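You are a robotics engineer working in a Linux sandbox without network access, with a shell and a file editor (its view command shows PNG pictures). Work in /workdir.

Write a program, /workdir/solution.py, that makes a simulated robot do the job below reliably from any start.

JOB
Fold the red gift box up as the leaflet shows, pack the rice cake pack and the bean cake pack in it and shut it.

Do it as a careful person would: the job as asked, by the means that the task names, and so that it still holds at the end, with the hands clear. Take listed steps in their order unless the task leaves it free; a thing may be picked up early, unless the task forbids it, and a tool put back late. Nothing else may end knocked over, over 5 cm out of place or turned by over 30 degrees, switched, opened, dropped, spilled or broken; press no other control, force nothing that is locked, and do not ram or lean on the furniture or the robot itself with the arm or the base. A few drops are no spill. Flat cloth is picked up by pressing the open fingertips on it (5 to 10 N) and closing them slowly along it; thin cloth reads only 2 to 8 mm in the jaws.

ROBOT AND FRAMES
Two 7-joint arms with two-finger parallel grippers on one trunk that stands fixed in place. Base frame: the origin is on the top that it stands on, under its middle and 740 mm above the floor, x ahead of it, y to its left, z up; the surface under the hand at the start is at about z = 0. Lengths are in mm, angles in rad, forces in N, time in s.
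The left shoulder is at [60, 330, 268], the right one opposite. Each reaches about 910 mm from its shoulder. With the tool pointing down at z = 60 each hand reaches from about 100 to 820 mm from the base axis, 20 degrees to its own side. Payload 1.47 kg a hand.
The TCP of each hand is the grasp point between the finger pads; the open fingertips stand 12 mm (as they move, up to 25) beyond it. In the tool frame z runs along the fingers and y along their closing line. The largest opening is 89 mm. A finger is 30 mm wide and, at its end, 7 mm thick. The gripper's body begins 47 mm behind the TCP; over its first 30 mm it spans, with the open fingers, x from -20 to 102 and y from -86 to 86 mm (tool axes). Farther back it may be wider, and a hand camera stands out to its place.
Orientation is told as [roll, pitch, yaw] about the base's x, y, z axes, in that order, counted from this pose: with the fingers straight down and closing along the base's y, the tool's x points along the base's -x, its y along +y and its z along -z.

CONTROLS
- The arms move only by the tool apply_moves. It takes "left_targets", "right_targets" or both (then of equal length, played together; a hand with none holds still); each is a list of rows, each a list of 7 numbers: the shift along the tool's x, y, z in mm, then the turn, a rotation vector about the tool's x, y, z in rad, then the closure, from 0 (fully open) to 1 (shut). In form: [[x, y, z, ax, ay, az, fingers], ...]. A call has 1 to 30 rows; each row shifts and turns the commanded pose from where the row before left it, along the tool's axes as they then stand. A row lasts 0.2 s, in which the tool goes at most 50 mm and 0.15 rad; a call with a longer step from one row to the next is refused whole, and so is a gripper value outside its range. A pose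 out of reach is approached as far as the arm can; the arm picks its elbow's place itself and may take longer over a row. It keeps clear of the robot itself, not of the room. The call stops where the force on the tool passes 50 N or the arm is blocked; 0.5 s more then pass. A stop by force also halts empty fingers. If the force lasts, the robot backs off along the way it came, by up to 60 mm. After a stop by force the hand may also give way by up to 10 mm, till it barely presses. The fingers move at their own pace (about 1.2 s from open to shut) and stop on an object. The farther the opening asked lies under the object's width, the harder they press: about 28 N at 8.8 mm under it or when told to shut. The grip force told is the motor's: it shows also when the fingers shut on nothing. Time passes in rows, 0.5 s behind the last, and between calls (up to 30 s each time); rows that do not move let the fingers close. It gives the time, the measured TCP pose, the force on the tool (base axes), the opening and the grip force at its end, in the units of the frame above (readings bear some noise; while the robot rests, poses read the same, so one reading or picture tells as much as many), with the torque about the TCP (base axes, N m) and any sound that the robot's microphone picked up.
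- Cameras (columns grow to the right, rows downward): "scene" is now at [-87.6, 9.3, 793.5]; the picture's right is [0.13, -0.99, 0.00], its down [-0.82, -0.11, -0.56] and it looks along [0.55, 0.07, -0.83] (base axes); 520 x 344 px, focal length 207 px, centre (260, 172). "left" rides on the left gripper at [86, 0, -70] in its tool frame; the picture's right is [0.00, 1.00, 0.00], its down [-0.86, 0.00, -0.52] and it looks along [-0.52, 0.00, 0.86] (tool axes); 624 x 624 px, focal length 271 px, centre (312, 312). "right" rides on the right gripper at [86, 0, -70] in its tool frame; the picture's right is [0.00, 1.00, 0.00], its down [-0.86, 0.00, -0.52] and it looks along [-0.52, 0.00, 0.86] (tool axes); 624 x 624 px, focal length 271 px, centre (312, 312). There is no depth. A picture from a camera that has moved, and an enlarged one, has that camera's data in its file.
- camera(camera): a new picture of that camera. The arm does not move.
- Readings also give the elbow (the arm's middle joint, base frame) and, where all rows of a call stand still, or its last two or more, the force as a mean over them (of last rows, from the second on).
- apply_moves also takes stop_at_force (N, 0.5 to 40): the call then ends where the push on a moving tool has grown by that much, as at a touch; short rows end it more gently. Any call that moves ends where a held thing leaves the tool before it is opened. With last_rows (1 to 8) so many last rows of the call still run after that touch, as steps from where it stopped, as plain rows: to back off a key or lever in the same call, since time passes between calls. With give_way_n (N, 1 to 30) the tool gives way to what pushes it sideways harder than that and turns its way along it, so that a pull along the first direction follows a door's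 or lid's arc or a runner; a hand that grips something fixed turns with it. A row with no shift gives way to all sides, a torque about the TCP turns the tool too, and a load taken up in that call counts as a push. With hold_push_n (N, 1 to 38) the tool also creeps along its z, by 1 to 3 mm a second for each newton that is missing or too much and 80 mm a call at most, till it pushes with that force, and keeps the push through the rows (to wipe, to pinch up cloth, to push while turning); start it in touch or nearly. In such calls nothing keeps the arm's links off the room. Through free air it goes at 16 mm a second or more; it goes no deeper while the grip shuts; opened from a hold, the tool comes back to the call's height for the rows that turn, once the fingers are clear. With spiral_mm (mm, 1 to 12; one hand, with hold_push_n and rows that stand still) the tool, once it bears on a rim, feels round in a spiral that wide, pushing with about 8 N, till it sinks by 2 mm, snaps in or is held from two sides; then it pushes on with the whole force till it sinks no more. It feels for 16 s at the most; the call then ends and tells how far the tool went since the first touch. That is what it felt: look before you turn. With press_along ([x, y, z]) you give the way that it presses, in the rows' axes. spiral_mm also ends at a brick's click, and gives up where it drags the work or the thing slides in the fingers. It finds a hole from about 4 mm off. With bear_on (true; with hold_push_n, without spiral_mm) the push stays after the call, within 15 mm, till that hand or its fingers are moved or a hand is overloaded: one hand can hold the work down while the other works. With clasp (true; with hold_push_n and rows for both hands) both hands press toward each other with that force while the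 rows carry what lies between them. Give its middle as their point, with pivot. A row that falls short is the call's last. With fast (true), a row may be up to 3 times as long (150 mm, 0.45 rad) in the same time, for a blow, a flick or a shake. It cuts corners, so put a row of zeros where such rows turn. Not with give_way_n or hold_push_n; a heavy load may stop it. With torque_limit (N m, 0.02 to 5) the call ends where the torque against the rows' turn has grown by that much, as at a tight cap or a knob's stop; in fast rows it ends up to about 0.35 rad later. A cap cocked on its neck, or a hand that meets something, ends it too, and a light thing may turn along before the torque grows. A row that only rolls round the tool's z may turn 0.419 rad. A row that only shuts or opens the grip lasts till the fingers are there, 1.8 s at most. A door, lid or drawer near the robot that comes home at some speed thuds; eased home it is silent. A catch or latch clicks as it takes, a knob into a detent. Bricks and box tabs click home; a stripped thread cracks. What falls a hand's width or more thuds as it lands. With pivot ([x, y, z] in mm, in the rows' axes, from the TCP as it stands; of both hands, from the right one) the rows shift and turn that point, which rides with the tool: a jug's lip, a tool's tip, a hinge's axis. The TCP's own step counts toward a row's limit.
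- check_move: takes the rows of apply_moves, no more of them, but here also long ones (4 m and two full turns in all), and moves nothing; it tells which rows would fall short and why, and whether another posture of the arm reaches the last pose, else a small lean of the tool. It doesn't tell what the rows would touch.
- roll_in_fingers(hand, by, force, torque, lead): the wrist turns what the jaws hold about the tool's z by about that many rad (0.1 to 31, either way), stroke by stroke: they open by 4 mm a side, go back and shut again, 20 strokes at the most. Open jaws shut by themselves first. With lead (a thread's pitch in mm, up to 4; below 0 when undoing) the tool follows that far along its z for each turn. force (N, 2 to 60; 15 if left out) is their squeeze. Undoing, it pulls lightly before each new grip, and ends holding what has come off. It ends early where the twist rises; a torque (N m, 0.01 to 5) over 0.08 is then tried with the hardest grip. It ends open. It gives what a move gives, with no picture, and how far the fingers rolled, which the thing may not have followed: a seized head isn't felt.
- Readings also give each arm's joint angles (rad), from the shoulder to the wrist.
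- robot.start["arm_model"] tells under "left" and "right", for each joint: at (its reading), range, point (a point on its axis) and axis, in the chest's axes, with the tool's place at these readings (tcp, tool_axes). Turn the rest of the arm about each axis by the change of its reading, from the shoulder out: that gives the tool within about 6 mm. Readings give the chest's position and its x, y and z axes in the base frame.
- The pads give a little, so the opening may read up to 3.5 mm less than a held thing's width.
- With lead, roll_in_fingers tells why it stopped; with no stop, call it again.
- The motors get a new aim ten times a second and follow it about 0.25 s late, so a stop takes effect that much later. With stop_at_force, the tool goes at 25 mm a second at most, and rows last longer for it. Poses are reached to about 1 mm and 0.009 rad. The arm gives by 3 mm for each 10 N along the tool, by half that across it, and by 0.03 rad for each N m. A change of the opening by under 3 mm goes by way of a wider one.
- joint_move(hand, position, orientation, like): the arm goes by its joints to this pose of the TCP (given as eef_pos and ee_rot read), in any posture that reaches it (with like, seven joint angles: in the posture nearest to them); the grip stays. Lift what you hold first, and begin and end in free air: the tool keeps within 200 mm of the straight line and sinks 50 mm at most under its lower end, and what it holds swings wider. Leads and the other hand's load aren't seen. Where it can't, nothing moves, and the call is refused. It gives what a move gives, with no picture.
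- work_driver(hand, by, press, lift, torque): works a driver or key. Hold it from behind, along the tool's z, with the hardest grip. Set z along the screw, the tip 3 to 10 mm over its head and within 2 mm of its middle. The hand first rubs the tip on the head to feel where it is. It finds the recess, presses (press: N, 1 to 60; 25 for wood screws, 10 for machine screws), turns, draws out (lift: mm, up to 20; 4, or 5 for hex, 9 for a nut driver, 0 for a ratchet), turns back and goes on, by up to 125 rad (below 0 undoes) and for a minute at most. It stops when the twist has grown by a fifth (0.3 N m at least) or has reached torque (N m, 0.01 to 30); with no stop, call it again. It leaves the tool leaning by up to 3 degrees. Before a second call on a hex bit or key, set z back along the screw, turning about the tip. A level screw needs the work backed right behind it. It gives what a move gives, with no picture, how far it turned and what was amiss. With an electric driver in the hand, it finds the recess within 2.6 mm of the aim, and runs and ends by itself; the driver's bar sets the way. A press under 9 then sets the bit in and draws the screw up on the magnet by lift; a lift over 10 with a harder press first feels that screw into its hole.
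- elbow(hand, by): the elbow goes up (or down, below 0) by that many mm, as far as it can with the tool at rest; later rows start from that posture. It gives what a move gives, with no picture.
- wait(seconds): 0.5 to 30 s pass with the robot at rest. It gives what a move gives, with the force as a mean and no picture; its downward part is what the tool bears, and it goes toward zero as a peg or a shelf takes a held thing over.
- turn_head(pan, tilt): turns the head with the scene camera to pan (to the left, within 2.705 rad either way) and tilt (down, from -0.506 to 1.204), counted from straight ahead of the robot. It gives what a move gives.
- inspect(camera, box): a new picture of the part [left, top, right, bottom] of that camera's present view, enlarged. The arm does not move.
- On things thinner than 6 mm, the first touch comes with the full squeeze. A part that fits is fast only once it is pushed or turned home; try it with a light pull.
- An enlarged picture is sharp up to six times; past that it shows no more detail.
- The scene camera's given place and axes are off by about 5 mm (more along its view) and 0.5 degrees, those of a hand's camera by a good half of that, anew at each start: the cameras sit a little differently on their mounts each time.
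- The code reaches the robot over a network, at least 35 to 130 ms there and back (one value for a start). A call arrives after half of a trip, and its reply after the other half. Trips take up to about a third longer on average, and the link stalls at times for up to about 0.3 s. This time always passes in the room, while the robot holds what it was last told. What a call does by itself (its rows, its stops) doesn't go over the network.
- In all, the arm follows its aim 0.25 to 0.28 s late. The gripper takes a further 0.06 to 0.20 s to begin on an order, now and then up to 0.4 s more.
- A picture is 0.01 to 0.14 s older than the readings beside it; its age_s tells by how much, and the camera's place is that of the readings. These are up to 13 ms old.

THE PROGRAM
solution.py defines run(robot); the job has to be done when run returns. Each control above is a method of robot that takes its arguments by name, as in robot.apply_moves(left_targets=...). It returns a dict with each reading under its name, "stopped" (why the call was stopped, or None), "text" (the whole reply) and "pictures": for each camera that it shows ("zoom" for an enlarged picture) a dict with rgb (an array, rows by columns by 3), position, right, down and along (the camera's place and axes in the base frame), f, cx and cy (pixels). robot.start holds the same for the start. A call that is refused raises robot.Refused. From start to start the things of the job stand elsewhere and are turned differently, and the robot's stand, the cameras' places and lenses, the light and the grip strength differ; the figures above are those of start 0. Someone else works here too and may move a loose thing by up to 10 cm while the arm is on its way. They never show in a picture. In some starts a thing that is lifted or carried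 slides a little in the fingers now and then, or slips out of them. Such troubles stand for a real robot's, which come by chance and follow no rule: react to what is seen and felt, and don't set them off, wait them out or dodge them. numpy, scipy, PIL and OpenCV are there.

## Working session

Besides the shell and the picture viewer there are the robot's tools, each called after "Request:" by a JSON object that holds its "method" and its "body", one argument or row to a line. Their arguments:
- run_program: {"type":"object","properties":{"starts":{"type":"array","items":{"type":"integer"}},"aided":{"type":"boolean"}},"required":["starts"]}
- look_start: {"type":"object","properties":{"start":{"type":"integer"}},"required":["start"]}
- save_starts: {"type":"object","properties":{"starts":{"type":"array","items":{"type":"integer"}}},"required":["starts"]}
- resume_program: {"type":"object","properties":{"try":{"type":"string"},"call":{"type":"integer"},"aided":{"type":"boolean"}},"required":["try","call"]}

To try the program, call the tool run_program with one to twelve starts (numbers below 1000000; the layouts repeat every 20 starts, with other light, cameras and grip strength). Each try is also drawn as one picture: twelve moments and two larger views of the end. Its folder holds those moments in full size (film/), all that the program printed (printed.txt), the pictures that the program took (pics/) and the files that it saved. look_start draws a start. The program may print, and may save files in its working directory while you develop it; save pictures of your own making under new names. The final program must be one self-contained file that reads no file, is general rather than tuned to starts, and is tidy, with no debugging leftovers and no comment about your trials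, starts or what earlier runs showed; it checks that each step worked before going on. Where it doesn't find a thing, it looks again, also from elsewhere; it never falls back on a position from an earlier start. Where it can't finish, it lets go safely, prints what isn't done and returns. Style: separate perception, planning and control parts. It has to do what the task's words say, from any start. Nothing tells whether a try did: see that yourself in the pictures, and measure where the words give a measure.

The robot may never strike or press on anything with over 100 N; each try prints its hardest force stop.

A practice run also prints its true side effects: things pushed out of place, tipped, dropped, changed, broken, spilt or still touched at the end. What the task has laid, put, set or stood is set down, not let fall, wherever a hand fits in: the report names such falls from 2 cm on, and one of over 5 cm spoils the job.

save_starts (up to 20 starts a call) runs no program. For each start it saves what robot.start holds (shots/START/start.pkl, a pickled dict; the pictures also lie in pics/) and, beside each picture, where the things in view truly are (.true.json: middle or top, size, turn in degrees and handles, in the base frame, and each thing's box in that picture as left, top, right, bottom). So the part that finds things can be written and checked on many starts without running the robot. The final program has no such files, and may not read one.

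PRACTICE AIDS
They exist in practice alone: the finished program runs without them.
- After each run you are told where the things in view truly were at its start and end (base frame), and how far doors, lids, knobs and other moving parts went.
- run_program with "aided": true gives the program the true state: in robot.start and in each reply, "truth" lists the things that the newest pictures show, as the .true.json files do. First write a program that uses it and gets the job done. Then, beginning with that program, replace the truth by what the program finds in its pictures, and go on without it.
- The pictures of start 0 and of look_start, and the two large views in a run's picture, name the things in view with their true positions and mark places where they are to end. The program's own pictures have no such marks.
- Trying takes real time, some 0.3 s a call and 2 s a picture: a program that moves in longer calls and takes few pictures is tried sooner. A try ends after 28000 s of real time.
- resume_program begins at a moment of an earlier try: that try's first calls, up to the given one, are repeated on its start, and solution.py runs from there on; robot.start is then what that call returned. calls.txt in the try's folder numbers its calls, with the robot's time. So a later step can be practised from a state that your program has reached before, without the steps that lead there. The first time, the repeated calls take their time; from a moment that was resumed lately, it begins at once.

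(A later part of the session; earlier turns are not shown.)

```bash
cd /workdir; cat src/10_geometry.py src/20_box.py src/22_things.py src/40_arm.py src/45_room.py
```

```text
"""Folds the red gift box as its leaflet shows, packs the two cakes and shuts it.

Card springs back by almost half of a fold, so each panel is bent past its place until it
stands there by itself. One hand holds the box down while the other folds.

Lengths are in mm, angles in degrees, forces in N. The box's frame has its origin under the
middle of the floor, u towards the double front wall, v to the left of that, z up.
"""
import contextlib
import itertools
import re

import cv2
import numpy as np
from scipy import ndimage
from scipy.optimize import least_squares
from scipy.spatial.transform import Rotation

# ======================================================================================
# Geometry
# ======================================================================================

HANDS = ("left", "right")
SIGN = {"left": 1, "right": -1}
OTHER = {"left": "right", "right": "left"}
UP = np.array([0.0, 0.0, 1.0])


class Unfinished(Exception):
    """A step of the job did not work."""


def vec(*parts):
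    return np.array(parts, float)


def unit(v):
    return v / np.linalg.norm(v, axis=-1, keepdims=True)


def sin(degrees):
    return np.sin(np.radians(degrees))


def cos(degrees):
    return np.cos(np.radians(degrees))


def wrap(degrees, period=360.0):
    return (degrees + period / 2) % period - period / 2


def heading(degrees):
    return vec(cos(degrees), sin(degrees), 0)


def bearing(v):
    return np.degrees(np.arctan2(v[1], v[0]))


def turn(axis, degrees):
    return cv2.Rodrigues(unit(np.asarray(axis, float)) * np.radians(degrees))[0]


def steps(first, last, most):
    """Even steps of at most `most` from just after `first` up to `last`."""
    return np.linspace(first, last, int(np.ceil(abs(last - first) / most)) + 1)[1:]


def between(keys, parts=4):
    """The first of these tuples, then even steps on through the others."""
    keys = np.array(keys, float)
    return [keys[0]] + [a + share * (b - a) for a, b in zip(keys, keys[1:]) for share in steps(0, 1, 1 / parts)]


def border(corners, spacing):
    """Points round a polygon on the table, about `spacing` apart, and the outward direction at each."""
    corners = np.c_[np.asarray(corners, float), np.zeros(len(corners))]
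    sense = np.sign(np.cross(corners, np.roll(corners, -1, axis=0))[:, 2].sum())
    points, outward = [], []
    for a, b in zip(corners, np.roll(corners, -1, axis=0)):
        count = max(1, round(np.linalg.norm(b - a) / spacing))
        points += [a + (i + 0.5) / count * (b - a) for i in range(count)]
        outward += [sense * unit(np.cross(b - a, UP))] * count
    return np.array(points), np.array(outward)


def rectangle(half):
    return half[:2] * np.array([(1, 1), (-1, 1), (-1, -1), (1, -1)])


class Frame:
    """A place and a heading on the table."""

    def __init__(self, x, y, yaw):
        self.origin, self.yaw = vec(x, y, 0), float(yaw)
        self.axes = turn(UP, yaw)

    def world(self, points):
        return self.origin + np.asarray(points, float) @ self.axes.T

    def local(self, points):
        return (np.asarray(points, float) - self.origin) @ self.axes

    def shifted(self, u, v, yaw=0.0):
        return Frame(*self.world([u, v, 0])[:2], self.yaw + yaw)

    def is_near(self, other, distance, angle):
        return np.linalg.norm(other.origin - self.origin) < distance and abs(wrap(other.yaw - self.yaw)) < angle

    def way_to(self, goal, parts=10):
        ends = (*self.origin[:2], self.yaw), (*goal.origin[:2], self.yaw + wrap(goal.yaw - self.yaw))
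        return [Frame(*place) for place in between(ends, parts)[1:]]



# ======================================================================================
# The box
# ======================================================================================

CARD = 3.0
HALF_LENGTH, HALF_WIDTH, WALL = 64.0, 86.3, 61.0
EAR_HINGE = 60.5
U, V = vec(1, 0, 0), vec(0, 1, 0)


class Panel:
    """A stiff piece of the blank, as it lies flat. `out` points from its crease to its free edge."""

    def __init__(self, parent, hinge, out, outline):
        self.parent, self.hinge, self.out = parent, vec(*hinge, CARD / 2), vec(*out, 0)
        self.outline = np.array(outline, float)
        self.length = float(np.max((self.outline - self.hinge[:2]) @ self.out[:2]))

    def mirrored(self):
        return Panel(self.parent.replace("left", "right"), self.hinge[:2] * (1, -1),
                     self.out[:2] * (1, -1), self.outline[::-1] * (1, -1))

    def outside(self, angle, distance):
        """The point of the outer face at `distance` from the crease, when folded by `angle`."""
        along, normal = cos(angle) * self.out + sin(angle) * UP, sin(angle) * self.out - cos(angle) * UP
        return self.hinge + distance * along + CARD / 2 * normal


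def both_halves(half):
    return half + [(u, -v) for u, v in reversed(half)]


# The floor and the back wall share a crease, and each of them is measured against the table.
PANELS = {
    "floor": Panel("", (-64, 0), (1, 0), both_halves([(64, 86.3), (-64, 86.3)])),
    "front wall": Panel("floor", (64, 0), (1, 0), both_halves([(125.4, 87.5), (64, 87.5)])),
    "wall top": Panel("front wall", (125.4, 0), (1, 0), both_halves([(132.4, 83.3), (125.4, 83.3)])),
    "inner wall": Panel("wall top", (132.4, 0), (1, 0), both_halves(
        [(189.8, 29), (192.8, 32), (192.8, 62.3), (189.8, 65.3), (189.8, 80.2), (132.4, 83.3)])),
    "back wall": Panel("", (-64, 0), (-1, 0), both_halves([(-64, 86.2), (-125, 86.2)])),
    "lid": Panel("back wall", (-125, 0), (-1, 0), both_halves([(-125, 82), (-243.5, 82)])),
    "flap": Panel("lid", (-243.5, -12), (-1, 0), both_halves([(-243.5, 77), (-296, 65)])),
    "left side": Panel("floor", (0, 86.3), (0, 1), [(60.5, 86.3), (60.5, 146.8), (-60.5, 146.8), (-60.5, 86.3)]),
    "left front ear": Panel("left side", (60.5, 117), (1, 0),
                            [(60.5, 89.4), (120, 89.4), (120, 134.8), (100, 144.8), (60.5, 144.8)]),
    "left back ear": Panel("left side", (-60.5, 117), (-1, 0),
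                           [(-60.5, 144.8), (-100.5, 144.8), (-120.5, 134.8), (-120.5, 89.4), (-60.5, 89.4)]),
    "left wing": Panel("lid", (-201, 82), (0, 1), [(-130, 82), (-133, 94), (-142.8, 106.2), (-152.8, 114.6),
                                                   (-169.5, 124.8), (-189.5, 134.3), (-216.3, 134.3), (-236.7, 82)]),
}
PANELS.update({name.replace("left", "right"): panel.mirrored() for name, panel in PANELS.items() if "left" in name})
FLAT = dict.fromkeys(PANELS, 0.0)


def placements(folds):
    """For each panel, the turn and the shift that take it from the flat blank to its folded place."""
    placed = {"": (np.eye(3), np.zeros(3))}
    for name, panel in PANELS.items():
        axes, origin = placed[panel.parent]
        folded = axes @ turn((panel.out[1], -panel.out[0], 0), folds.get(name, 0.0))
        placed[name] = folded, origin + (axes - folded) @ panel.hinge
    return placed


def folded_point(name, folds, point):
    axes, origin = placements(folds)[name]
    return origin + axes @ point

# ======================================================================================
# The other things
# ======================================================================================

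CAKES, PACK = ("rice", "bean"), vec(100, 48, 18)
BOARD_HALF, BOARD_TOP = vec(85, 110), 8.0
LEAFLET_HALF, LEAFLET_TOP = vec(210, 96.5), vec(0, -52, 265)


class Room:
    """The packs' board, the table's left edge, and the leaflet, which stands right of the box and leans away."""

    def __init__(self, leaflet, board, edge):
        self.leaflet, self.board, self.edge = leaflet, board, edge
        self.ridge = leaflet.shifted(*LEAFLET_TOP[:2])



# ======================================================================================
# Planning: the arms
# ======================================================================================

WIDE = 89.0
SHOULDERS = {"left": vec(60, 330, 267), "right": vec(60, -330, 267)}


def finger_reach(opening):
    """How far the fingertips stand beyond the TCP; they swing on links."""
    return np.sqrt(55.0 ** 2 - (opening / 2 - 9) ** 2) - 29.9


class Pose:
    """The TCP's place, the tool's axes and the opening of one hand."""

    def __init__(self, place, axes, opening):
        self.place, self.axes, self.opening = np.asarray(place, float), axes, float(opening)

    def moved(self, shift):
        return Pose(self.place + shift, self.axes, self.opening)

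    def opened(self, opening):
        return Pose(self.place, self.axes, opening)

    def tip(self, towards=None):
        """The middle between the fingertips, or the pad's edge on the side `towards`."""
        side = 0 if towards is None else np.sign(self.axes[:, 1] @ towards)
        return self.place + self.axes @ vec(0, side * self.opening / 2, finger_reach(self.opening))


def hand_pose(frame, tip, camera, opening=0.0, lean=(0, 0), pad=None):
    """The pose that has the fingertips at `tip`, all given in `frame`.

    camera: the bearing of the hand's camera from the fingers. lean: how far the hand leans
    towards u and v. pad: the side of the finger whose pad's edge is meant, if not the middle.
    """
    axes = turn(UP, camera) @ np.diag([1.0, -1.0, -1.0])
    amount = np.hypot(lean[0], lean[1])
    if amount > 0:
        axes = turn(vec(-lean[1], lean[0], 0), amount) @ axes
    pose = Pose(np.zeros(3), frame.axes @ axes, opening)
    return pose.moved(frame.world(tip) - pose.tip(None if pad is None else frame.axes @ pad))


def touch_pose(frame, point, normal, camera, lean=(0, 0)):
    """The pose in which the shut fingers just touch a face at `point`."""
    pose, normal = hand_pose(frame, point, camera, 0, lean), frame.axes @ normal
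    return pose.moved(np.abs(normal @ pose.axes[:, :2]) @ (13.5, 5.5) * normal)


class ArmModel:
    """Forward and inverse kinematics of one arm."""

    def __init__(self, model, chest):
        self.rest = np.array(model["at"])
        # Clear of the joints' ends, and with the wrist not flipped over.
        self.low = np.maximum(np.array(model["range"])[:, 0] + 0.05, (-9, -9, -9, -9, -2, 0.05, -9))
        self.high = np.minimum(np.array(model["range"])[:, 1] - 0.05, (9, 9, 9, 9, 2, 9, 9))
        self.points = np.array(model["point"] + [model["tcp"]]) + chest
        self.joint_axes = unit(np.array(model["axis"]))
        self.tool_axes = np.array(model["tool_axes"]).T

    def forward(self, angles):
        """The places of the seven joints and the TCP, and the tool's axes."""
        rotation, places = np.eye(3), [self.points[0]]
        for i, change in enumerate(angles - self.rest):
            rotation = rotation @ cv2.Rodrigues(self.joint_axes[i] * change)[0]
            places.append(places[-1] + rotation @ (self.points[i + 1] - self.points[i]))
        return np.array(places), rotation @ self.tool_axes

    def solve(self, pose, seed, wishes):
        """Joint angles for `pose` that keep `wishes(angles, places)` small, and how badly they miss."""
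        def misses(angles):
            places, axes = self.forward(angles)
            return np.concatenate([places[7] - pose.place, 200 * (axes - pose.axes).ravel(), wishes(angles, places)])
        fit = least_squares(misses, np.clip(seed, self.low + 0.01, self.high - 0.01), bounds=(self.low, self.high), max_nfev=60, ftol=1e-4)
        return fit.x, fit.cost

    def posture(self, pose, swing):
        """Joint angles for `pose` with the elbow swung about `swing` to the left, and little twist in the arm."""
        line = unit(pose.place - 247 * pose.axes[:, 2] - self.points[0])
        left = unit(np.cross(UP, line))
        wanted = cos(swing) * np.cross(line, left) + sin(swing) * left

        def wishes(angles, places):
            elbow = places[3] - places[0]
            return np.append(30 * (unit(elbow - (elbow @ line) * line) - wanted), (8 * angles[2], 2 * angles[4]))
        upright = vec(0, 0, 0, 2.2, 0, 1.0, 0)
        upright[0] = np.radians(wrap(bearing(line) - bearing(self.forward(upright)[0][5] - self.points[0])))
        seeds = [upright + (swing / 50, -abs(swing) / 80, -swing / 50, 0, 0, 0, roll) for roll in (-1.5, 1.5)]
        return min((self.solve(pose, seed, wishes) for seed in seeds), key=lambda fit: fit[1])[0]

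    def swing(self, angles):
        """How far the elbow is swung to the left of upright."""
        places = self.forward(angles)[0] - self.points[0]
        left = unit(np.cross(UP, places[5]))
        return np.degrees(np.arctan2(places[3] @ left, places[3] @ np.cross(unit(places[5]), left)))

    def legs(self, first, last, splits=3):
        """Postures up to `last` such that the tool neither sinks nor strays between them."""
        middle = (first + last) / 2
        (a, a_axes), (b, b_axes), (m, m_axes) = (self.forward(angles) for angles in (first, last, middle))
        place, down = (a[7] + b[7]) / 2, unit(a_axes[:, 2] + b_axes[:, 2])
        if not splits or (place[2] - m[7, 2] < 10 and np.linalg.norm(place - m[7]) < 45):
            return [last]
        axes = Rotation.from_rotvec(np.cross(m_axes[:, 2], down)).as_matrix() @ m_axes
        between, _ = self.solve(Pose(place, axes, 0), middle, lambda angles, _: 3 * (angles - middle))
        return self.legs(first, between, splits - 1) + self.legs(between, last, splits - 1)



# ======================================================================================
# Planning: a place to work
# ======================================================================================

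NEAREST, FARTHEST = 220.0, {"left": 590.0, "right": 650.0}
POSTS, POST_RADIUS = np.array([(60.0, 330), (60, -330), (0, 0)]), 62.0


def outline(*names):
    """The corners of the hull round these panels, as they lie flat."""
    corners = np.float32(np.concatenate([PANELS[name].outline for name in names]))
    return cv2.approxPolyDP(cv2.convexHull(corners), 2, True)[:, 0]


def distance_to(frame, half, points):
    """Of points on the table from a rectangle; below 0 inside it."""
    beyond = np.abs((points - frame.origin[:2]) @ frame.axes[:2, :2]) - half
    return np.linalg.norm(np.maximum(beyond, 0), axis=-1) + np.minimum(beyond.max(axis=-1), 0)


def leaflet_gate(room, first, last, height):
    """The pose that takes a hand over the leaflet between these two, or None if they are on one side of it."""
    behind, before = sorted((room.ridge.local(pose.place) for pose in (first, last)), key=lambda place: place[1])
    if behind[1] < 80 < before[1]:
        return hand_pose(room.ridge, ((2 * behind[0] + before[0]) / 3, 110, height), 0)
    return None


def work_place(room, card, hands):
    """Where the box should stand: between the leaflet and the table's edge, short of the board, handy for both arms.

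    card: the hull of what lies on the table. hands: where each hand goes down.
    """
    leaflet = room.leaflet
    nearest = leaflet.local(np.zeros(3))[0]
    along, across, yaw = (grid.ravel() for grid in np.meshgrid(
        nearest + np.arange(130, 600, 6.0), np.arange(205, 336, 6.0), np.arange(-24, 25, 3.0)))
    centres = leaflet.world(np.c_[along, across, 0 * along])[:, :2]
    c, s = cos(leaflet.yaw + yaw)[:, None], sin(leaflet.yaw + yaw)[:, None]

    def placed(points):
        u, v = np.asarray(points, float).T
        return centres[:, None] + np.stack([c * u - s * v, s * u + c * v], axis=-1)

    def lack(distances, wanted):
        return np.maximum(wanted - distances.min(axis=1), 0) ** 2

    def from_edge(points):
        return (room.edge.origin[:2] - points) @ room.edge.axes[:2, 1]

    rim, outward = (placed(part[:, :2]) for part in border(card, 30))
    card = np.concatenate([placed(card), rim], axis=1)
    cost = 0.03 * (across - 290) ** 2 + 0.5 * yaw ** 2 + 0.002 * (along - nearest - 420) ** 2 + lack(from_edge(card), -10)
    cost += 10 * lack(distance_to(room.board, BOARD_HALF, card), 20) + 10 * lack(distance_to(leaflet, LEAFLET_HALF, card), 15)
    for post in POSTS:
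        cost += 5 * lack(np.sum((post - rim) * (outward - centres[:, None]), axis=-1).max(axis=1, keepdims=True), POST_RADIUS + 3)
    for hand, points in hands.items():
        fingers = placed(points)
        reach = np.linalg.norm(fingers - SHOULDERS[hand][:2], axis=-1)
        cost += 10 * lack(distance_to(room.board, BOARD_HALF, fingers), 25) + 5 * lack(from_edge(fingers), 20)
        cost += lack(distance_to(leaflet, LEAFLET_HALF, fingers), 50) + 0.3 * lack(reach, NEAREST) + lack(-reach, -FARTHEST[hand])
    best = np.argmin(cost)
    return Frame(*centres[best], leaflet.yaw + yaw[best])


ROOM_FOR_TRAY = outline(*PANELS), {"right": [(0, -147), (115, -130), (-115, -130), (56, -68), (0, -50)],
                                   "left": [(200, -30), (200, 10), (0, 147), (-60, 110)]}
ROOM_FOR_WINGS = outline("floor", "lid", "flap", "left wing", "right wing"), {
    "right": [(-203, -134), (-296, -20), (-203, -40)], "left": [(-203, 134), (-203, 60)]}
ROOM_FOR_LID = outline("floor", "lid"), {"right": [(45, -32), (-240, -32)], "left": [(-260, -32), (90, 50)]}
```

```bash
cd /workdir; cat src/47_grasp.py src/50_folds.py src/60_control.py src/90_run.py
```

```text
# ======================================================================================
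# Planning: grasps
# ======================================================================================

LONGEST = 636.0


def to_wrist(hand, pose):
    """The line from the shoulder to the wrist."""
    back = SHOULDERS[hand] - pose.place + 247 * pose.axes[:, 2]
    return 76 * unit(back - (back @ pose.axes[:, 2]) * pose.axes[:, 2]) - back


def within_reach(hand, pose):
    """A pose in free air, drawn level towards the shoulder if it is too far away."""
    arm = to_wrist(hand, pose)
    return pose.moved(-max(0.0, np.hypot(*arm[:2]) - np.sqrt(LONGEST ** 2 - arm[2] ** 2)) * heading(bearing(arm)))


def stretch(hand, pose, room):
    """How far the wrist is from the shoulder; counted longer where the arm must arch over the leaflet."""
    arm = to_wrist(hand, pose)
    under_arm = SHOULDERS[hand][:2] + np.linspace(0, 1, 30)[:, None] * arm[:2]
    arches = distance_to(room.ridge, LEAFLET_HALF * (1, 0), under_arm).min() < 70
    return np.linalg.norm(arm) + arches * max(0.0, 32 - 0.35 * arm[2])


class Grasp:
    """How a hand holds a pack, whose frame points away from the robot."""

    def __init__(self, hand, offset, lean, roll):
        self.hand, self.offset, self.lean, self.roll = hand, offset, lean, roll

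    def pose(self, pack, bottom, opening):
        pose = hand_pose(pack, (-self.offset, 0, bottom + 3), 0, PACK[1], (-self.lean, self.roll))
        return pose.moved(np.abs(pose.axes[2, :2]) @ (13, 32) * UP).opened(opening)

    def place_in(self, box):
        """The pack's place: well behind the flap's way, and so that a leaning hand clears the side."""
        return box.shifted(-9, 0, -90 * SIGN[self.hand]).shifted(0.7 * self.offset, 0)


def facing_away(hand, pack):
    outward = bearing(pack.origin - SHOULDERS[hand])
    return Frame(*pack.origin[:2], outward + wrap(pack.yaw - outward, 180))


def plan_grasp(pack, bottom, room, spare=0.0):
    """The most upright and central grasp within reach, or None."""
    def cost(grasp):
        length = stretch(grasp.hand, grasp.pose(facing_away(grasp.hand, pack), bottom, PACK[1]), room)
        return (np.inf if length > LONGEST - spare else
                grasp.lean + grasp.offset + 3 * abs(grasp.roll) + max(0.0, length - 615) + 40 * (grasp.hand == "right"))
    best = min((Grasp(hand, offset, lean, roll) for hand in HANDS for offset in (0, 10, 20)
                for lean in range(0, 41, 5) for roll in (0, 4, -4, 7, -7)), key=cost)
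    return best if np.isfinite(cost(best)) else None


def pack_border(pack):
    return pack.world(border(rectangle(PACK / 2), 12)[0])


def plan_tow(pack, bottom, room, others):
    """The hand, the pack's frame before and after, and the hand's pose on it, for the least tow into reach; or None."""
    def towing(place):
        return dragging(place.shifted(0, 3), bottom + PACK[2], -90, 60, 43)

    def is_free(place):
        rim = pack_border(place)[:, :2]
        return (stretch(hand, towing(place), room) < LONGEST and all(distance_to(other, PACK[:2] / 2, rim).min() > 10 for other in others)
                and (bottom == 0 or distance_to(room.board, BOARD_HALF + (-10, 15), rim).max() < 0))
    hand = min(HANDS, key=lambda hand: np.linalg.norm(pack.origin - SHOULDERS[hand]))
    across = bearing(SHOULDERS[hand] - pack.origin) - 90
    pack = Frame(*pack.origin[:2], across + wrap(pack.yaw - across, 180))
    for move in sorted(itertools.product((0, -15, 15), range(0, 161, 20), range(-75, 76, 15)), key=np.linalg.norm):
        goal = pack.shifted(*move)
        grasp = all(map(is_free, [pack] + pack.way_to(goal, 3))) and plan_grasp(goal, bottom, room, spare=10)
        if grasp and not grasp.roll:
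            return hand, pack, goal, towing
    return None


def packing_order(packs, room):
    """As the task names them, but of packs that must be towed the nearer one first."""
    return sorted(packs, key=lambda name: 0 if plan_grasp(packs[name], BOARD_TOP, room) else np.linalg.norm(packs[name].origin))


def lets_lid_shut(box, pack):
    u, v, _ = box.local(pack_border(pack)).T
    return u.min() > -62 and u.max() < 30 and np.abs(v).max() < 76


def looking_at(hand, place):
    """A pose within reach from which the hand's camera sees this place."""
    way = (place.origin - SHOULDERS[hand])[:2]
    beyond = max(0.0, np.linalg.norm(way) - 600)
    return hand_pose(Frame(*place.origin[:2], bearing(way)), (-beyond, 0, 190), 0, WIDE, (-min(beyond / 5, 45), 0))



# ======================================================================================
# Planning: the folds
# ======================================================================================

class Hold:
    """Where the left hand's shut fingers hold the box down; the right hand does it in the mirror."""

    def __init__(self, point, camera, lean, push, swing):
        self.point, self.camera, self.lean, self.push, self.swing = vec(*point), camera, vec(*lean), vec(*push), swing

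    def pose(self, box, hand):
        side = SIGN[hand]
        point = self.point * (1, side, 1)
        pose = hand_pose(box, point, off_wrist_stop(hand, box, point, side * self.camera), 0, self.lean * (1, side))
        return pose.moved(np.abs(pose.axes[2, :2]) @ (13, 4) * UP)


ON_FLOOR = Hold((0, 50, CARD), 75, (0, 10), push=(0, 0, -19), swing=15)
ON_LID = Hold((-174, 18, CARD), 80, (0, 22), push=(0, 0, -21), swing=55)
ON_RIM = Hold((70.5, 48, 53), 0, (30, 10), push=(-3, 0, -20), swing=50)


def off_wrist_stop(hand, box, point, camera, margin=14.0):
    """The camera's bearing, kept from pointing at the arm's own shoulder: the wrist's range ends there."""
    off = wrap(camera + box.yaw - bearing(SHOULDERS[hand] - box.world(point)))
    return camera - off + np.copysign(max(abs(off), margin), off)


def dragging(thing, top, camera, opening, lean=0.0):
    """The open fingertips on the top of a thing, the hand leaning to its left."""
    return hand_pose(thing, (0, 0, top + 13 * sin(lean)), camera, opening, (0, lean))


def dragging_blank(box):
    return dragging(box.shifted(-20, -30), CARD, -90, 84, 25)


def gripping_side(box, hand, u=0.0, camera=0.0):
    return hand_pose(box, (u, SIGN[hand] * HALF_WIDTH, 25), camera)


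def at_edge(box, panel, camera, opening, gap, z):
    """The outer finger's pad, `gap` beyond the free edge of a panel that lies flat."""
    tip = panel.hinge * (1, 1, 0) + (panel.length + gap) * panel.out + z * UP
    return hand_pose(box, tip, camera, opening, 5 * panel.out, panel.out)


def pushing_panel(box, panel, camera, angle):
    """The outer finger's pad against a panel that is folded by `angle`."""
    depth, opening, lean = (np.interp(angle, (20, 60, 120, 170), values)
                            for values in ((17, 11, 11, 11), (55, 55, 27, 27), (5, 5, 20, 28)))
    tip = panel.outside(angle, panel.length) - depth * UP if angle < 90 else panel.outside(angle, panel.length - depth)
    return hand_pose(box, tip, camera, opening, lean * panel.out, panel.out)


def ear_ways(box, hand, end, gap):
    """The way that sweeps an ear in and pinches it to `gap` from its side, and the way out again.

    end: 1 for the front ear, -1 for the back ear. The ear is pushed low, or its side would give instead.
    """
    side = SIGN[hand]

    def at(beyond, inside, opening=0.0, z=18.0, lean=12.0):
        tip = (end * (EAR_HINGE + beyond + 15), side * (HALF_WIDTH - inside), z)
        off_shoulder = 20 * np.clip(beyond / 40, 0, 1) if (hand, end) == ("left", -1) else 0
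        return hand_pose(box, tip, 0, opening, (off_shoulder, side * lean), pad=-side * V)
    return ([at(40, -32), at(40, 12), at(27, 31), at(10, 40), at(10, 41, 25), at(10, 42, 50), at(8, 42, 50),
             at(-28, 38, 46), at(-40, 29, 36, lean=8), at(-40, 24, 26, lean=3), at(-40, gap, gap + 2, lean=3)],
            [at(-38, 29, 36, lean=8), at(-28, 38, 46), at(14, 42, 50), at(14, 30, 50, z=95)])


def inner_wall(wall=0.0, v=-10.0):
    """The inner wall and the wall top as one panel, at the end of a front wall that is folded by `wall`."""
    panel = Panel("front wall", (129, v), (1, 0), [(189.8, 0)])
    panel.hinge = folded_point("front wall", {"front wall": wall}, panel.hinge)
    return panel


def front_wall_strokes(box):
    """The poses and the pace of each stroke that raises the front wall and rolls the inner wall over the ears.

    The fingers first stand across the left corner, so that the outer one keeps the left side upright.
    """
    def at(corner, slant, opening, lean):
        """corner: that of the inner finger's pad which is nearest to the front wall."""
        across = heading(slant)
        return hand_pose(box, corner + 15 * heading(slant + 90), slant + 90, opening, lean * across, pad=-across)

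    def pushing(wall, bend):
        panel, angle = inner_wall(wall, 42 * wall / 90), wall + bend
        tip = panel.outside(angle, WALL) - 12 * UP if angle < 90 else panel.outside(angle, WALL - 12)
        return at(tip + 24 * U, 45, 82 * wall / 90, 22)

    def pinching(u, z, slant, lean=0.0, v=36.0):
        span = vec(HALF_LENGTH + CARD / 2 - u, 87.5 - v, 0) @ heading(slant) - 0.5
        return at(vec(u, v, z), slant, span / cos(lean), lean)
    return [
        ([pushing(0, 15).moved(45 * UP), pushing(0, 15).moved(box.axes @ (6 * U))], {"stride": 20}),
        ([pushing(0, bend) for bend in steps(15, 50, 7)], {}),
        ([pushing(wall, 50) for wall in steps(0, 90, 7.5)], {}),
        ([at((28, 43, 96), 45, 82, 22), at((25, 42, 82), 45, 82, 22)], {"stride": 8}),
        *[([pinching(u, z, 45, lean)], {"stride": 8, "twist": 0.07})
          for u, z, lean in [(22, 80, 22), (22, 68, 18), (23, 58, 12), (25, 51, 6), (27, 46, 0)]],
        ([pinching(27, 46, slant) for slant in (29, 20, 13, 6.5, 0)], {}),
        *[([pinching(u, z, 0, v=44)], {"stride": 8}) for u, z in [(33, 41), (39, 37), (45, 35), (51, 34), (57, 34)]],
    ]


def on_wall_top(box, z):
    return hand_pose(box, (56, -68, z), 180, 0, (0, -8))


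def tipping_tray(box, angle, gap=0.0):
    """The shut fingers against the front wall of the tray, tipped back by `angle`."""
    pose = hand_pose(box, folded_point("floor", {"floor": angle}, (HALF_LENGTH + 8.5 + gap, 30, 44)), 90, 0, (25, 5))
    return pose.moved(4 * pose.axes[:, 2])


def laying_tray(box, angle):
    """The shut fingers on the left side's top edge of the tray, tipped back by `angle`."""
    return hand_pose(box, folded_point("floor", {"floor": angle}, (30, HALF_WIDTH, 64)), 90)


def lid_strokes(box, wall):
    """The poses and the pace of each stroke that shuts the box, whose back wall stands at `wall`.

    The shut fingers push the lid over from behind. Then they open: one goes on pushing the lid,
    the other bends the flap in behind the front wall.
    """
    def on_lid(wall, lid, along):
        return folded_point("lid", {"back wall": wall, "lid": lid}, (PANELS["lid"].hinge[0] - along, -32, 0))

    def pushing(wall, lid, along, lean, camera):
        if wall + lid + lean > 95:
            point, normal = on_lid(wall, lid, along), -vec(sin(wall + lid), 0, cos(wall + lid))
        else:
            point = on_lid(wall, lid, PANELS["lid"].length) + 18 * vec(sin(lean), 0, -cos(lean))
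            normal = -vec(cos(lean), 0, sin(lean))
        return touch_pose(box, point, normal, camera, (-lean, 0))

    def straddling(lid, flap):
        rear = on_lid(90, lid, 66)
        chord = folded_point("flap", {"back wall": 90, "lid": lid, "flap": flap}, (PANELS["flap"].hinge[0] - 33, -32, 0)) - rear
        return hand_pose(box, rear, 90, np.linalg.norm(chord), (-bearing(chord[::2]), 0), pad=-U)
    pushes = [pushing(*key) for key in between([(wall - 13, 0, 100, 15, 180), (max(wall, 45), 0, 100, 15, 180), (70, 2, 100, 15, 180),
                                                (88, 6, 100, 20, 180), (90, 30, 100, 30, 150), (90, 50, 102, 40, 90)])]
    guides = [straddling(*key) for key in between([(48, 40), (50, 80), (52, 104), (55, 119), (63, 119), (68, 115), (73, 110)])]
    return [
        ([pushes[0].moved(box.axes @ (-15 * U))], {}),
        *[(pushes[first:first + 4], {}) for first in range(0, len(pushes), 4)],
        ([pushes[-1].opened(78)], {}),
        *[(guides[first:first + 5], {}) for first in range(0, len(guides), 5)],
        ([straddling(74, 80), straddling(75, 40), straddling(77, 0)], {"stride": 6}),
        *[([straddling(lid, -15)], {"stride": 4}) for lid in (82, 87, 91)],
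    ]



# ======================================================================================
# Control
# ======================================================================================

def rows_along(poses):
    return [[*map(float, last.axes.T @ (pose.place - last.place)),
             *map(float, Rotation.from_matrix(last.axes.T @ pose.axes).as_rotvec()), 1 - pose.opening / WIDE]
            for last, pose in zip(poses, poses[1:])]


class Arms:
    """Drives both hands through absolute poses and keeps the newest readings."""

    def __init__(self, robot):
        self.robot, self.reading = robot, robot.start
        chest = np.array(robot.start["chest position"])
        self.models = {hand: ArmModel(robot.start["arm_model"][hand], chest) for hand in HANDS}
        self.aim = {hand: self.pose(hand) for hand in HANDS}
        self.clicked, self.carrying = False, None

    def pose(self, hand):
        axes = Rotation.from_euler("xyz", self.reading[hand + "_ee_rot"]).as_matrix() @ np.diag([-1.0, 1.0, -1.0])
        return Pose(self.reading[hand + "_eef_pos"], axes, np.clip(self.reading[hand + "_opening"], 0, WIDE))

    def force(self, hand):
        return np.array(self.reading[hand + "_contact_force"])

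    def joints(self, hand):
        return np.array(self.reading[hand + "_joint angles"])

    def grips(self, hand):
        """Whether something keeps the fingers from closing as far as they were told."""
        return self.pose(hand).opening > self.aim[hand].opening + 1.5

    def note(self, reading):
        self.reading = reading
        self.clicked |= "click" in reading["text"]

    def take_stop(self):
        """After a stop, both hands go on from where they are."""
        self.aim = {hand: self.pose(hand).opened(self.aim[hand].opening) for hand in HANDS}

    def wait(self, seconds):
        self.note(self.robot.wait(seconds=seconds))

    def way(self, hand, poses, stride=40.0, twist=0.14):
        """The poses row by row on straight lines through these, by at most stride and twist a row."""
        way, last = [], self.aim[hand]
        for pose in poses:
            shift = pose.place - last.place
            swing = Rotation.from_matrix(last.axes.T @ pose.axes).as_rotvec()
            count = max(1, int(np.ceil(max(np.linalg.norm(shift) / stride, np.linalg.norm(swing) / twist))))
            way += [Pose(last.place + share * shift, last.axes @ Rotation.from_rotvec(share * swing).as_matrix(),
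                         pose.opening) for share in np.arange(1, count + 1) / count]
            last = pose
        return way

    def follow(self, ways):
        """Plays the ways of one or both hands together."""
        while any(ways.values()):
            count = min(30, max(map(len, ways.values())))
            rows = {hand + "_targets": rows_along([self.aim[hand]] + (way + way[-1:] * count)[:count])
                    for hand, way in ways.items() if way}
            self.note(self.robot.apply_moves(**rows))
            stop = self.reading["stopped"] or ("out of reach" if "out of reach" in self.reading["text"] else "")
            row = re.search(r"in row (\d+)", stop)
            done = int(row.group(1)) if row else count
            for hand, way in ways.items():
                self.aim[hand] = ([self.aim[hand]] + way[:done])[-1]
            ways = {hand: ways.get(hand, [])[done:] for hand in HANDS}
            if stop:
                meant = self.aim
                self.take_stop()
                if self.carrying or "left the tool" not in stop:
                    raise Unfinished(f"a move was cut short: {stop}")
                # Card that only touched both fingers counts as held, and its going is no loss.
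                self.follow({hand: self.way(hand, [meant[hand]], stride=6) for hand in HANDS})

    def move(self, hand, *poses, **pace):
        self.follow({hand: self.way(hand, poses, **pace)})
        # The right arm arches over the leaflet, and its elbow drifts sideways as the hand tilts.
        if hand == "right" and self.models[hand].swing(self.joints(hand)) < -18:
            self.note(self.robot.elbow(hand=hand, by=150))

    def press(self, hand, push, slack=3.0):
        """Edges on until the hand pushes with about this force, and by at most `slack` across it."""
        way = unit(push)
        for _ in range(14):
            error = push + self.force(hand)
            missing = error @ way
            across = error - missing * way
            if missing < 1.5 and np.linalg.norm(across) < slack:
                return
            ahead = np.clip(missing / 3.6, 0.8, 2.5) if missing > 1 else 0
            self.move(hand, self.aim[hand].moved(ahead * way + 0.2 * across))
        if missing > 4:
            raise Unfinished(f"the {hand} hand met nothing to press on")

    def lower(self, hand, depth):
        """Goes down by at most `depth`, until the hand or its load touches."""
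        way = self.way(hand, [self.aim[hand].moved(-depth * UP)], stride=max(4.0, depth / 29))
        self.note(self.robot.apply_moves(**{hand + "_targets": rows_along([self.aim[hand]] + way)}, stop_at_force=3))
        self.aim[hand] = way[-1]
        if self.reading["stopped"]:
            self.take_stop()

    def grip(self, hand, opening):
        self.move(hand, self.aim[hand].opened(opening))

    def swing_to(self, hand, pose, swing):
        """Goes to a pose in free air by the joints, which also sets the elbow's place."""
        model, opening = self.models[hand], self.aim[hand].opening
        legs = model.legs(self.joints(hand), model.posture(pose, swing))
        stops = [Pose(places[7], axes, opening) for places, axes in map(model.forward, legs[:-1])]
        for angles, stop in zip(legs, stops + [pose.opened(opening)]):
            rotation = Rotation.from_matrix(stop.axes @ np.diag([-1.0, 1.0, -1.0])).as_euler("xyz")
            try:
                self.note(self.robot.joint_move(hand=hand, position=stop.place.tolist(),
                                                orientation=rotation.tolist(), like=angles.tolist()))
            except self.robot.Refused:
                self.move(hand, stop)
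            self.aim[hand] = stop
            if self.reading["stopped"]:
                self.take_stop()
                raise Unfinished(f"a move was cut short: {self.reading['stopped']}")



def run(robot):
    job = Job(Arms(robot), Eyes(robot))
    steps_left = job.steps()
    try:
        while steps_left:
            steps_left[0][1]()
            del steps_left[0]
        print("The box is folded, packed and shut.")
    except (Unfinished, robot.Refused) as failure:
        with contextlib.suppress(robot.Refused):
            job.back_off()
        print(f"Stopped, as {failure}. Not done: {', '.join(name for name, _ in steps_left)}.")
```

```bash
cd /workdir; cat src/30_pictures.py src/32_seebox.py src/34_seeroom.py src/36_eyes.py
```

```text
# ======================================================================================
# Perception: pictures
# ======================================================================================

CAMERAS = ("scene", *HANDS)
MOUNT_ERROR = vec(4, 4, 8, 0.4, 0.4, 0.4)


class Picture:
    """A picture and its camera. `error` is that of the camera's mount: a shift and a turn in its own axes."""

    def __init__(self, camera, data, error):
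        self.camera, self.rgb = camera, cv2.GaussianBlur(np.float32(data["rgb"]), (0, 0), 0.6)
        self.told = np.array(data["position"]), np.array([data["right"], data["down"], data["along"]]).T
        self.focal, self.centre = data["f"], vec(data["cx"], data["cy"]) - 0.5
        self.red = self.balance(0, 1)
        self.correct(error)

    def balance(self, first, second):
        """How far one colour channel outweighs another, whatever the brightness."""
        return (self.rgb[..., first] - self.rgb[..., second]) / (self.rgb[..., first] + self.rgb[..., second] + 15)

    def correct(self, error):
        place, axes = self.told
        self.eye, self.axes = place + axes @ error[:3], axes @ cv2.Rodrigues(np.radians(error[3:]))[0]

    def pixels(self, points):
        seen = (points - self.eye) @ self.axes
        return self.centre + self.focal * seen[..., :2] / np.maximum(seen[..., 2:], 0.01)

    def sample(self, image, points):
        """The image's values where it shows this table of points; nan outside it."""
        pixels = np.float32(np.clip(self.pixels(points), -9, 9999))
        return cv2.remap(image, pixels, None, cv2.INTER_LINEAR, borderValue=(np.nan,) * 3)

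    def across(self, points, along, outward):
        """The directions at right angles to these edges and to the view, on their outer side."""
        across = unit(np.cross(points - self.eye, along))
        return across * np.where(np.sum(across * outward, axis=1) < 0, -1, 1)[:, None]


def search(score, start, reach, swing, step):
    """The frame with the best score within `reach` and `swing` of `start`, and that score.

    score(place) gives one value for each frame, where place(points) puts points into all of them.
    step: the first grid's spacing, in mm and in degrees.
    """
    def scores(frames):
        c, s = cos(frames[:, 2:]), sin(frames[:, 2:])
        return score(lambda p: np.stack([frames[:, :1] + c * p[:, 0] - s * p[:, 1],
                                         frames[:, 1:2] + s * p[:, 0] + c * p[:, 1], 0 * c + p[:, 2]], axis=-1))

    def grid(counts):
        return np.stack(np.meshgrid(*[np.arange(-n, n + 1) for n in counts]), axis=-1).reshape(-1, 3)
    spacing = vec(step[0], step[0], step[1])
    frames = vec(*start.origin[:2], start.yaw) + grid(np.round(vec(*np.broadcast_to(reach, 2), swing) / spacing)) * spacing @ start.axes.T
    for keep in (40, 20, 10, 5, 1):
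        values = np.concatenate([scores(part) for part in np.array_split(frames, len(frames) // 2000 + 1)])
        best = frames[np.argsort(-values)[:keep]]
        spacing = spacing / 2
        frames = np.unique((best[:, None] + grid((1, 1, 1)) * spacing).reshape(-1, 3), axis=0)
    return Frame(*best[0]), values.max()


def contrast(picture, image, place, inner, outer):
    """By how much the image is higher at the inner points than at the outer ones."""
    return np.nan_to_num(picture.sample(image, place(inner)) - picture.sample(image, place(outer))).mean(axis=1)


def ramp(values, low, high):
    return np.clip((values - low) / (high - low), 0, 1)


# ======================================================================================
# Perception: the box
# ======================================================================================

class Blank:
    """A map of the flat blank's panels, and points along their borders."""

    def __init__(self):
        self.map = np.full((1280, 2080), -1, np.int16)
        for number, panel in enumerate(PANELS.values()):
            cv2.fillPoly(self.map, [self.cells(panel.outline)], number)
        borders = [border(panel.outline, 6) for panel in PANELS.values()]
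        self.panel = np.concatenate([np.full(len(points), number) for number, (points, _) in enumerate(borders)])
        self.points, self.outward = (np.concatenate(parts) for parts in zip(*borders))
        self.points += CARD / 2 * UP
        self.cut = self.panel_at(self.points + self.outward) < 0

    def cells(self, points):
        return np.int32(np.clip(np.round(4 * (points[:, :2] + (310, 160))), 0, (2079, 1279)))

    def panel_at(self, points):
        column, row = self.cells(points).T
        return self.map[row, column]


BLANK = Blank()


class Shape:
    """The box in the room, with its panels at these folds."""

    def __init__(self, box, folds):
        placed = placements(folds)
        self.axes = box.axes @ np.array([placed[name][0] for name in PANELS])
        self.origins = box.world([placed[name][1] for name in PANELS])
        self.points = self.origins[BLANK.panel] + np.einsum("nij,nj->ni", self.axes[BLANK.panel], BLANK.points)

    def first_hit(self, eye, points):
        """At which share of the way from the eye to each border point another panel is met."""
        nearest = np.full(len(points), np.inf)
        for number, (axes, origin) in enumerate(zip(self.axes, self.origins)):
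            start, ways = (eye - origin) @ axes, (points - eye) @ axes
            for face in (0, CARD):
                share = (face - start[2]) / (ways[:, 2] + 1e-9)
                met = (BLANK.panel_at(start + share[:, None] * ways) == number) & (BLANK.panel != number) & (share > 0)
                nearest[met] = np.minimum(nearest, share)[met]
        return nearest


class Edges:
    """The borders of a shape that a picture should show: as the end of the red, or as a pale cut within it."""

    def __init__(self, picture, shape):
        points, axes = shape.points, shape.axes[BLANK.panel]
        outward, normal = np.einsum("nij,nj->ni", axes, BLANK.outward), axes[:, :, 2]
        across = picture.across(points, np.cross(outward, normal), outward)
        view = picture.eye - points
        face_end = CARD / 2 * np.sum(normal * across, axis=1) * np.sign(np.sum(normal * view, axis=1))
        within = np.isfinite(shape.first_hit(picture.eye, points + 4.5 * across))
        pixels = picture.pixels(points)
        shown = ((shape.first_hit(picture.eye, points + 2.2 * np.where(BLANK.cut[:, None], 0, across)) > 1)
                 & (~within | BLANK.cut & (face_end < -0.8)) & np.all((pixels > 0) & (pixels < picture.red.shape[::-1]), axis=1))
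        self.picture, self.shown = picture, np.flatnonzero(shown)
        self.points, self.across, self.within = points[shown], across[shown], within[shown]
        self.offset = np.where(within, 0, np.where(BLANK.cut, face_end, CARD / 2))[shown]
        # Points that fall together in the picture share one vote.
        apart = 2 * (1 - unit(view[shown]) @ unit(view[shown]).T) * np.sum(view[shown] ** 2, axis=1)
        self.weight = 1.5 / np.exp(-apart / 5.0 ** 2).sum(axis=0)

    def match(self, reach):
        """How far from each point, within `reach`, the picture shows its edge, and how clearly (0 to 1)."""
        shifts = np.arange(-reach - 4, reach + 4.1, 0.5)
        red = self.picture.sample(self.picture.red, self.points[:, None] + (self.offset[:, None] + shifts)[..., None] * self.across[:, None])
        step = (red[:, 4:-12] - red[:, 12:-4]) * ramp(red[:, 2:-14], 0.15, 0.3) / 0.3
        line = (np.minimum(red[:, :-16], red[:, 16:]) - red[:, 8:-8]) / 0.12
        clear = np.nan_to_num(np.where(self.within[:, None], line, step))
        shifts = shifts[8:-8]
        peak = np.argmax(np.tanh(clear) * (1 - 0.5 * (shifts / reach) ** 2), axis=1)
        near = np.maximum(clear, 0) * (np.abs(shifts - shifts[peak][:, None]) < 2.6)
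        top = np.maximum(near - 0.7 * near.max(axis=1, keepdims=True), 0) + 1e-9
        return top @ shifts / top.sum(axis=1), ramp(near.max(axis=1), 0.3, 0.8)


def agreement(pictures, box, folds, reach=2.0):
    """How many border points the pictures show where they should be, and how many they should show."""
    shape, found, due = Shape(box, folds), 0.0, 1e-9
    for edges in (Edges(picture, shape) for picture in pictures):
        if len(edges.points):
            shift, clear = edges.match(reach + 1)
            found, due = found + edges.weight @ (clear * np.exp(-(shift / reach) ** 2)), due + edges.weight.sum()
    return found, due


def fit_edges(pictures, apply, doubt, reaches):
    """Fits corrections to the pictures' edges. apply(corrections) gives the shape; doubt: their likely size."""
    values = np.zeros(len(doubt))
    for reach in reaches:
        shape, matches = apply(values * doubt), []
        for edges in (Edges(picture, shape) for picture in pictures):
            if len(edges.points):
                shift, clear = edges.match(reach)
                seen = edges.picture.pixels(edges.points + shift[:, None] * edges.across)
                per_mm = edges.picture.pixels(edges.points + (shift[:, None] + 1) * edges.across) - seen
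                scale = unit(per_mm) / np.hypot(0.7, 0.7 * np.linalg.norm(per_mm, axis=1))[:, None]
                matches.append((edges, seen, scale, clear * edges.weight))
        if not matches:
            break

        def misses(trial):
            points = apply(trial * doubt).points
            return np.concatenate([np.sum((edges.picture.pixels(points[edges.shown]) - seen) * scale, axis=1)
                                   for edges, seen, scale, _ in matches])
        miss, trust = misses(values), np.concatenate([match[3] for match in matches])
        slopes = np.array([misses(values + 0.001 * change) - miss for change in np.eye(len(doubt))]).T / 0.001
        change = np.zeros(len(doubt))
        for width in np.geomspace(reach / 2, reach / 6, 8):
            weighted = slopes.T * trust / (1 + ((miss + slopes @ change) / width) ** 2)
            change = -np.linalg.solve(weighted @ slopes + np.eye(len(doubt)), weighted @ miss + values)
        values = values + change
    return values * doubt


def fit_box(pictures, errors, unsure, box, folds, loose, reaches=(12, 8, 5, 3, 3)):
    """The box's place, its folds and the errors of the cameras' mounts that suit the pictures.

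    unsure: the share of the usual error that is still unknown of each mount. loose: by how much each fold may be off.
    """
    def state(values):
        return (box.shifted(*values[:3]), {**folds, **{name: folds[name] + by for name, by in zip(loose, values[21:])}},
                {camera: errors[camera] + by for camera, by in zip(CAMERAS, values[3:21].reshape(3, 6))})

    def apply(values):
        *shape, mounts = state(values)
        for picture in pictures:
            picture.correct(mounts[picture.camera])
        return Shape(*shape)
    doubt = np.concatenate([(10, 10, 5), *[unsure[camera] * MOUNT_ERROR for camera in CAMERAS], list(loose.values())])
    values = fit_edges(pictures, apply, doubt, reaches)
    apply(0 * values)
    return state(values)


def search_box(pictures, box, folds, reach, swing, start=None):
    """Where a red shape like the box's stands out best, within `reach` and `swing` of it or of `start`."""
    shape, templates = Shape(box, folds), []
    for edges in (Edges(picture, shape) for picture in pictures):
        points, across = edges.points[~edges.within][::3], edges.across[~edges.within][::3]
        depth = np.resize((5, 10, 16), len(points))[:, None]
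        if len(points):
            templates.append((edges.picture, ramp(edges.picture.red, 0.1, 0.4),
                              box.local(points - depth * across), box.local(points + depth * across)))
    return search(lambda place: sum(contrast(picture, red, place, inner, outer) for picture, red, inner, outer in templates),
                  start or box, reach, swing, (16, 6))[0] if templates else box


def likely_folds(pictures, box, folds, names):
    """The folds as expected, and those other angles of the named panels that the pictures bear out best."""
    angles = {1: np.linspace(0, 168, 22), 2: np.linspace(0, 90, 10), 3: np.linspace(0, 90, 5)}[len(names)]
    guesses = [{**folds, **dict(zip(names, choice))} for choice in itertools.product(angles, repeat=len(names))]
    return [folds] + sorted(guesses, key=lambda guess: -merit(pictures, box, guess, 6))[:2]


def share_seen(pictures, box, folds, reach=2.0):
    return np.divide(*agreement(pictures, box, folds, reach))


def merit(pictures, box, folds, reach=2.0):
    found, due = agreement(pictures, box, folds, reach)
    return found - 0.3 * due


# ======================================================================================
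# Perception: the other things
# ======================================================================================

def rings(half, z, depths, spacing=12):
    """Pairs of points inside and outside a level rectangle's border."""
    points, outward = border(rectangle(half), spacing)
    depth = np.resize(depths, len(points))[:, None]
    return points - depth * outward + z * UP, points + depth * outward + z * UP


def beside_box(picture, image, box):
    """The image's value on the bare table round the flat blank."""
    return np.nanmedian(picture.sample(image, box.world(rings(vec(200, 150), 0, (15, 25))[1])[None]))


def see_leaflet(picture, box):
    """The leaflet, by its pale face with red drawings, and how sure that is."""
    def on_face(points):
        return LEAFLET_TOP + points[:, :1] * U + (points[:, 1:2] + slope / 2) * unit(down)

    def score(place):
        return contrast(picture, pale, place, inner, outer) + np.minimum(np.nan_to_num(picture.sample(red, place(drawings))).mean(axis=1), 0.2)
    down = LEAFLET_HALF[1] * V - LEAFLET_TOP
    slope = np.linalg.norm(down)
    inner, outer = map(on_face, rings(vec(LEAFLET_HALF[0], slope / 2), 0, (7, 14, 28), 20))
    drawings = on_face(np.concatenate(rings(vec(120, 70), 0, (10, 40), 40)))
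    light = np.log(picture.rgb[..., 1] + 10)
    pale, red = ramp(light - beside_box(picture, light, box), -0.1, 0.6), ramp(picture.red, 0.08, 0.2)
    return search(score, box.shifted(-40, -320), 200, 48, (20, 6))


def see_table_edge(picture, box, leaflet):
    """The table's left edge, beyond which the floor is warmer in colour."""
    warm = picture.balance(0, 2)
    beyond = ramp(warm - beside_box(picture, warm, box), 0.03, 0.09)
    along, depth = np.linspace(-350, 500, 120), np.resize((6, 12, 24, 40), 120)
    outer, inner = np.c_[along, depth, 0 * along], np.c_[along, -depth, 0 * along]
    start = Frame(*box.origin[:2], leaflet.yaw).shifted(0, 280)
    return search(lambda place: contrast(picture, beyond, place, outer, inner), start, (0, 170), 30, (10, 2))


def see_board(picture, near, reach):
    """The wooden board, and how sure that is."""
    wood = ramp(np.minimum(picture.balance(1, 2), picture.balance(0, 2)), 0.05, 0.2)
    inner, outer = rings(BOARD_HALF, BOARD_TOP, (8, 16, 28))
    return search(lambda place: contrast(picture, wood, place, inner, outer), near, reach, 90, (18, 12))


def see_room(picture, box):
    """The things round the flat box, or None."""
    leaflet, leaflet_sure = see_leaflet(picture, box)
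    edge, edge_sure = see_table_edge(picture, box, leaflet)
    board, board_sure = see_board(picture, Frame(*box.origin[:2], edge.yaw).shifted(400, -60), (250, 300))
    return Room(leaflet, board, edge) if min(leaflet_sure, edge_sure, board_sure) > 0.25 else None


def see_pack(picture, name, near, reach, bottom):
    """A pack that lies at height `bottom`, by its colour round a pale label, and how sure that is."""
    def mean(image, points):
        return np.nan_to_num(picture.sample(image, points)).mean(axis=1)

    def likeness(place):
        coloured = np.minimum(2 * mean(colour, place(rim)), 1) - mean(colour, place(around))
        return coloured * (0.3 + np.clip(contrast(picture, light, place, label, around), 0, 0.7))

    def fit(place):
        steps_in_colour = picture.sample(picture.rgb, place(outline - 2 * across)) - picture.sample(picture.rgb, place(outline + 2 * across))
        return likeness(place) * 0.3 + np.nan_to_num(np.tanh(np.linalg.norm(steps_in_colour, axis=-1) / 70)).mean(axis=1)
    half, top = PACK[:2] / 2, bottom + PACK[2]
    colour = ramp(picture.balance(1, 0), 0.12, 0.25) if name == "bean" else ramp(np.minimum(picture.balance(1, 2), picture.balance(0, 2)), 0.36, 0.5)
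    light = np.log(picture.rgb[..., 2] + 60)
    label, around = rings(half, top, 16, 8)[0] * (0.8, 1, 1), rings(half + 4, (bottom + top) / 2, 16, 8)[1]
    label = np.resize(label, around.shape)
    rim = np.concatenate([rings(half, top, 3, 8)[0], rings(half, top - 9, 0, 8)[0]])
    pack, sure = search(likeness, near, reach, 90, (8, 12))
    corners = np.concatenate([np.c_[rectangle(half), np.full(4, z)] for z in (bottom, top)])
    hull = corners[cv2.convexHull(np.float32(picture.pixels(pack.world(corners))), returnPoints=False)[:, 0]]
    sides = [(a + share * (b - a), b - a) for a, b in zip(hull, np.roll(hull, 1, axis=0)) for share in steps(0, 1, 5 / np.linalg.norm(b - a))]
    outline, along = map(np.array, zip(*sides))
    across = picture.across(pack.world(outline), along @ pack.axes.T, (outline - corners.mean(axis=0)) @ pack.axes.T) @ pack.axes
    return search(fit, pack, 8, 9, (2, 3))[0], sure


# ======================================================================================
# Perception: looking
# ======================================================================================

class Eyes:
    """Takes the pictures, and knows how the cameras sit on their mounts."""

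    def __init__(self, robot):
        self.robot, self.scene = robot, None
        self.errors = {camera: np.zeros(6) for camera in CAMERAS}
        self.unsure = {"scene": 1.0, "left": 0.6, "right": 0.6}

    def take(self, camera):
        return Picture(camera, self.robot.camera(camera=camera)["pictures"][camera], self.errors[camera])

    def close_up(self, points, margin):
        """An enlarged scene picture of these points and `margin` round them."""
        self.scene.correct(self.errors["scene"])
        size = np.array(self.scene.red.shape[::-1])
        pixels = self.scene.pixels((points[:, None] + np.c_[rectangle(vec(margin, margin)), np.zeros(4)]).reshape(-1, 3))
        low = np.clip(pixels.min(axis=0), 0, size - 60)
        high = np.clip(pixels.max(axis=0), low + 50, size)
        zoom = self.robot.inspect(camera="scene", box=[int(bound) for bound in (*low, *high)])["pictures"]["zoom"]
        return Picture("scene", zoom, self.errors["scene"])

    def glances(self):
        """Scene pictures: first as the head stands, then with it turned."""
        for pan in (None, 0.2, -0.3, 0.6):
            if pan is not None:
                self.robot.turn_head(pan=pan, tilt=0.95)
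            self.scene = self.take("scene")
            yield self.scene

    def find_blank(self):
        """The flat box, from a view that shows the other things too."""
        for scene in self.glances():
            box = search_box([scene], Frame(380, 100, 0), FLAT, (260, 340), 72)
            close = [self.close_up(Shape(box, FLAT).points, 20)]
            box = fit_box(close, self.errors, dict.fromkeys(CAMERAS, 0.01), box, FLAT, {})[0]
            if share_seen(close, box, FLAT, 4) > 0.4 and see_room(scene, box):
                return box
        raise Unfinished("the flat box, the leaflet and the board were not all found")

    def find_room(self, blank):
        """The other things, from the view in which the flat box was found at `blank`."""
        self.scene.correct(self.errors["scene"])
        room = see_room(self.scene, blank)
        if not room:
            raise Unfinished("the leaflet and the board were not found")
        return room

    def calibrate(self, pictures, box):
        """Learns the mounts from pictures of the flat box. False if they do not all show it in one place."""
        box, _, errors = fit_box(pictures, self.errors, self.unsure, box, FLAT, {}, (20, 12, 8, 5, 3, 3))
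        for picture in pictures:
            picture.correct(errors[picture.camera])
        if min(share_seen([picture], box, FLAT) for picture in pictures) < 0.45:
            return False
        self.errors = errors
        self.unsure.update({picture.camera: 0.1 for picture in pictures})
        return True

    def find_box(self, box, folds, changed=(), reach=112):
        """The box's place and the angles of the changed panels, or None."""
        pictures = [self.close_up(Shape(box, folds).points, 25 + 0.9 * (reach - 112))] + [self.take(hand) for hand in HANDS]
        loose = {name: 15 if name in changed else 3 if abs(angle) > 5 else 0.5 for name, angle in folds.items()}
        found = search_box(pictures, box, folds, reach, reach / 4)
        places = [box] if box.is_near(found, 7, 3) else [box, found]
        fits = [(fit_box(pictures, self.errors, self.unsure, place, guess, loose)[:2], guess is folds)
                for place in places for guess in (likely_folds(pictures, place, folds, changed) if changed else [folds])]
        box, seen = max(fits, key=lambda fit: merit(pictures, *fit[0]) + 10 * fit[1])[0]
        if share_seen(pictures, box, seen) < 0.33:
            return None
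        return box, {**folds, **{name: seen[name] for name in changed}}

    def find_board(self, near):
        board, sure = see_board(self.close_up(near.origin[None], 230), near, 108)
        return board if sure > 0.45 else None

    def find_pack(self, name, near, reach, bottom, hand=None):
        """A pack within `reach` of `near`, or None. bottom(pack): the height of what it would lie on."""
        picture = self.take(hand) if hand else self.close_up(near.origin[None], reach + 40)
        pack, sure = see_pack(picture, name, near, reach, bottom(near))
        if bottom(pack) != bottom(near):
            pack, sure = see_pack(picture, name, pack, 32, bottom(pack))
        return pack if sure > 0.12 else None
```

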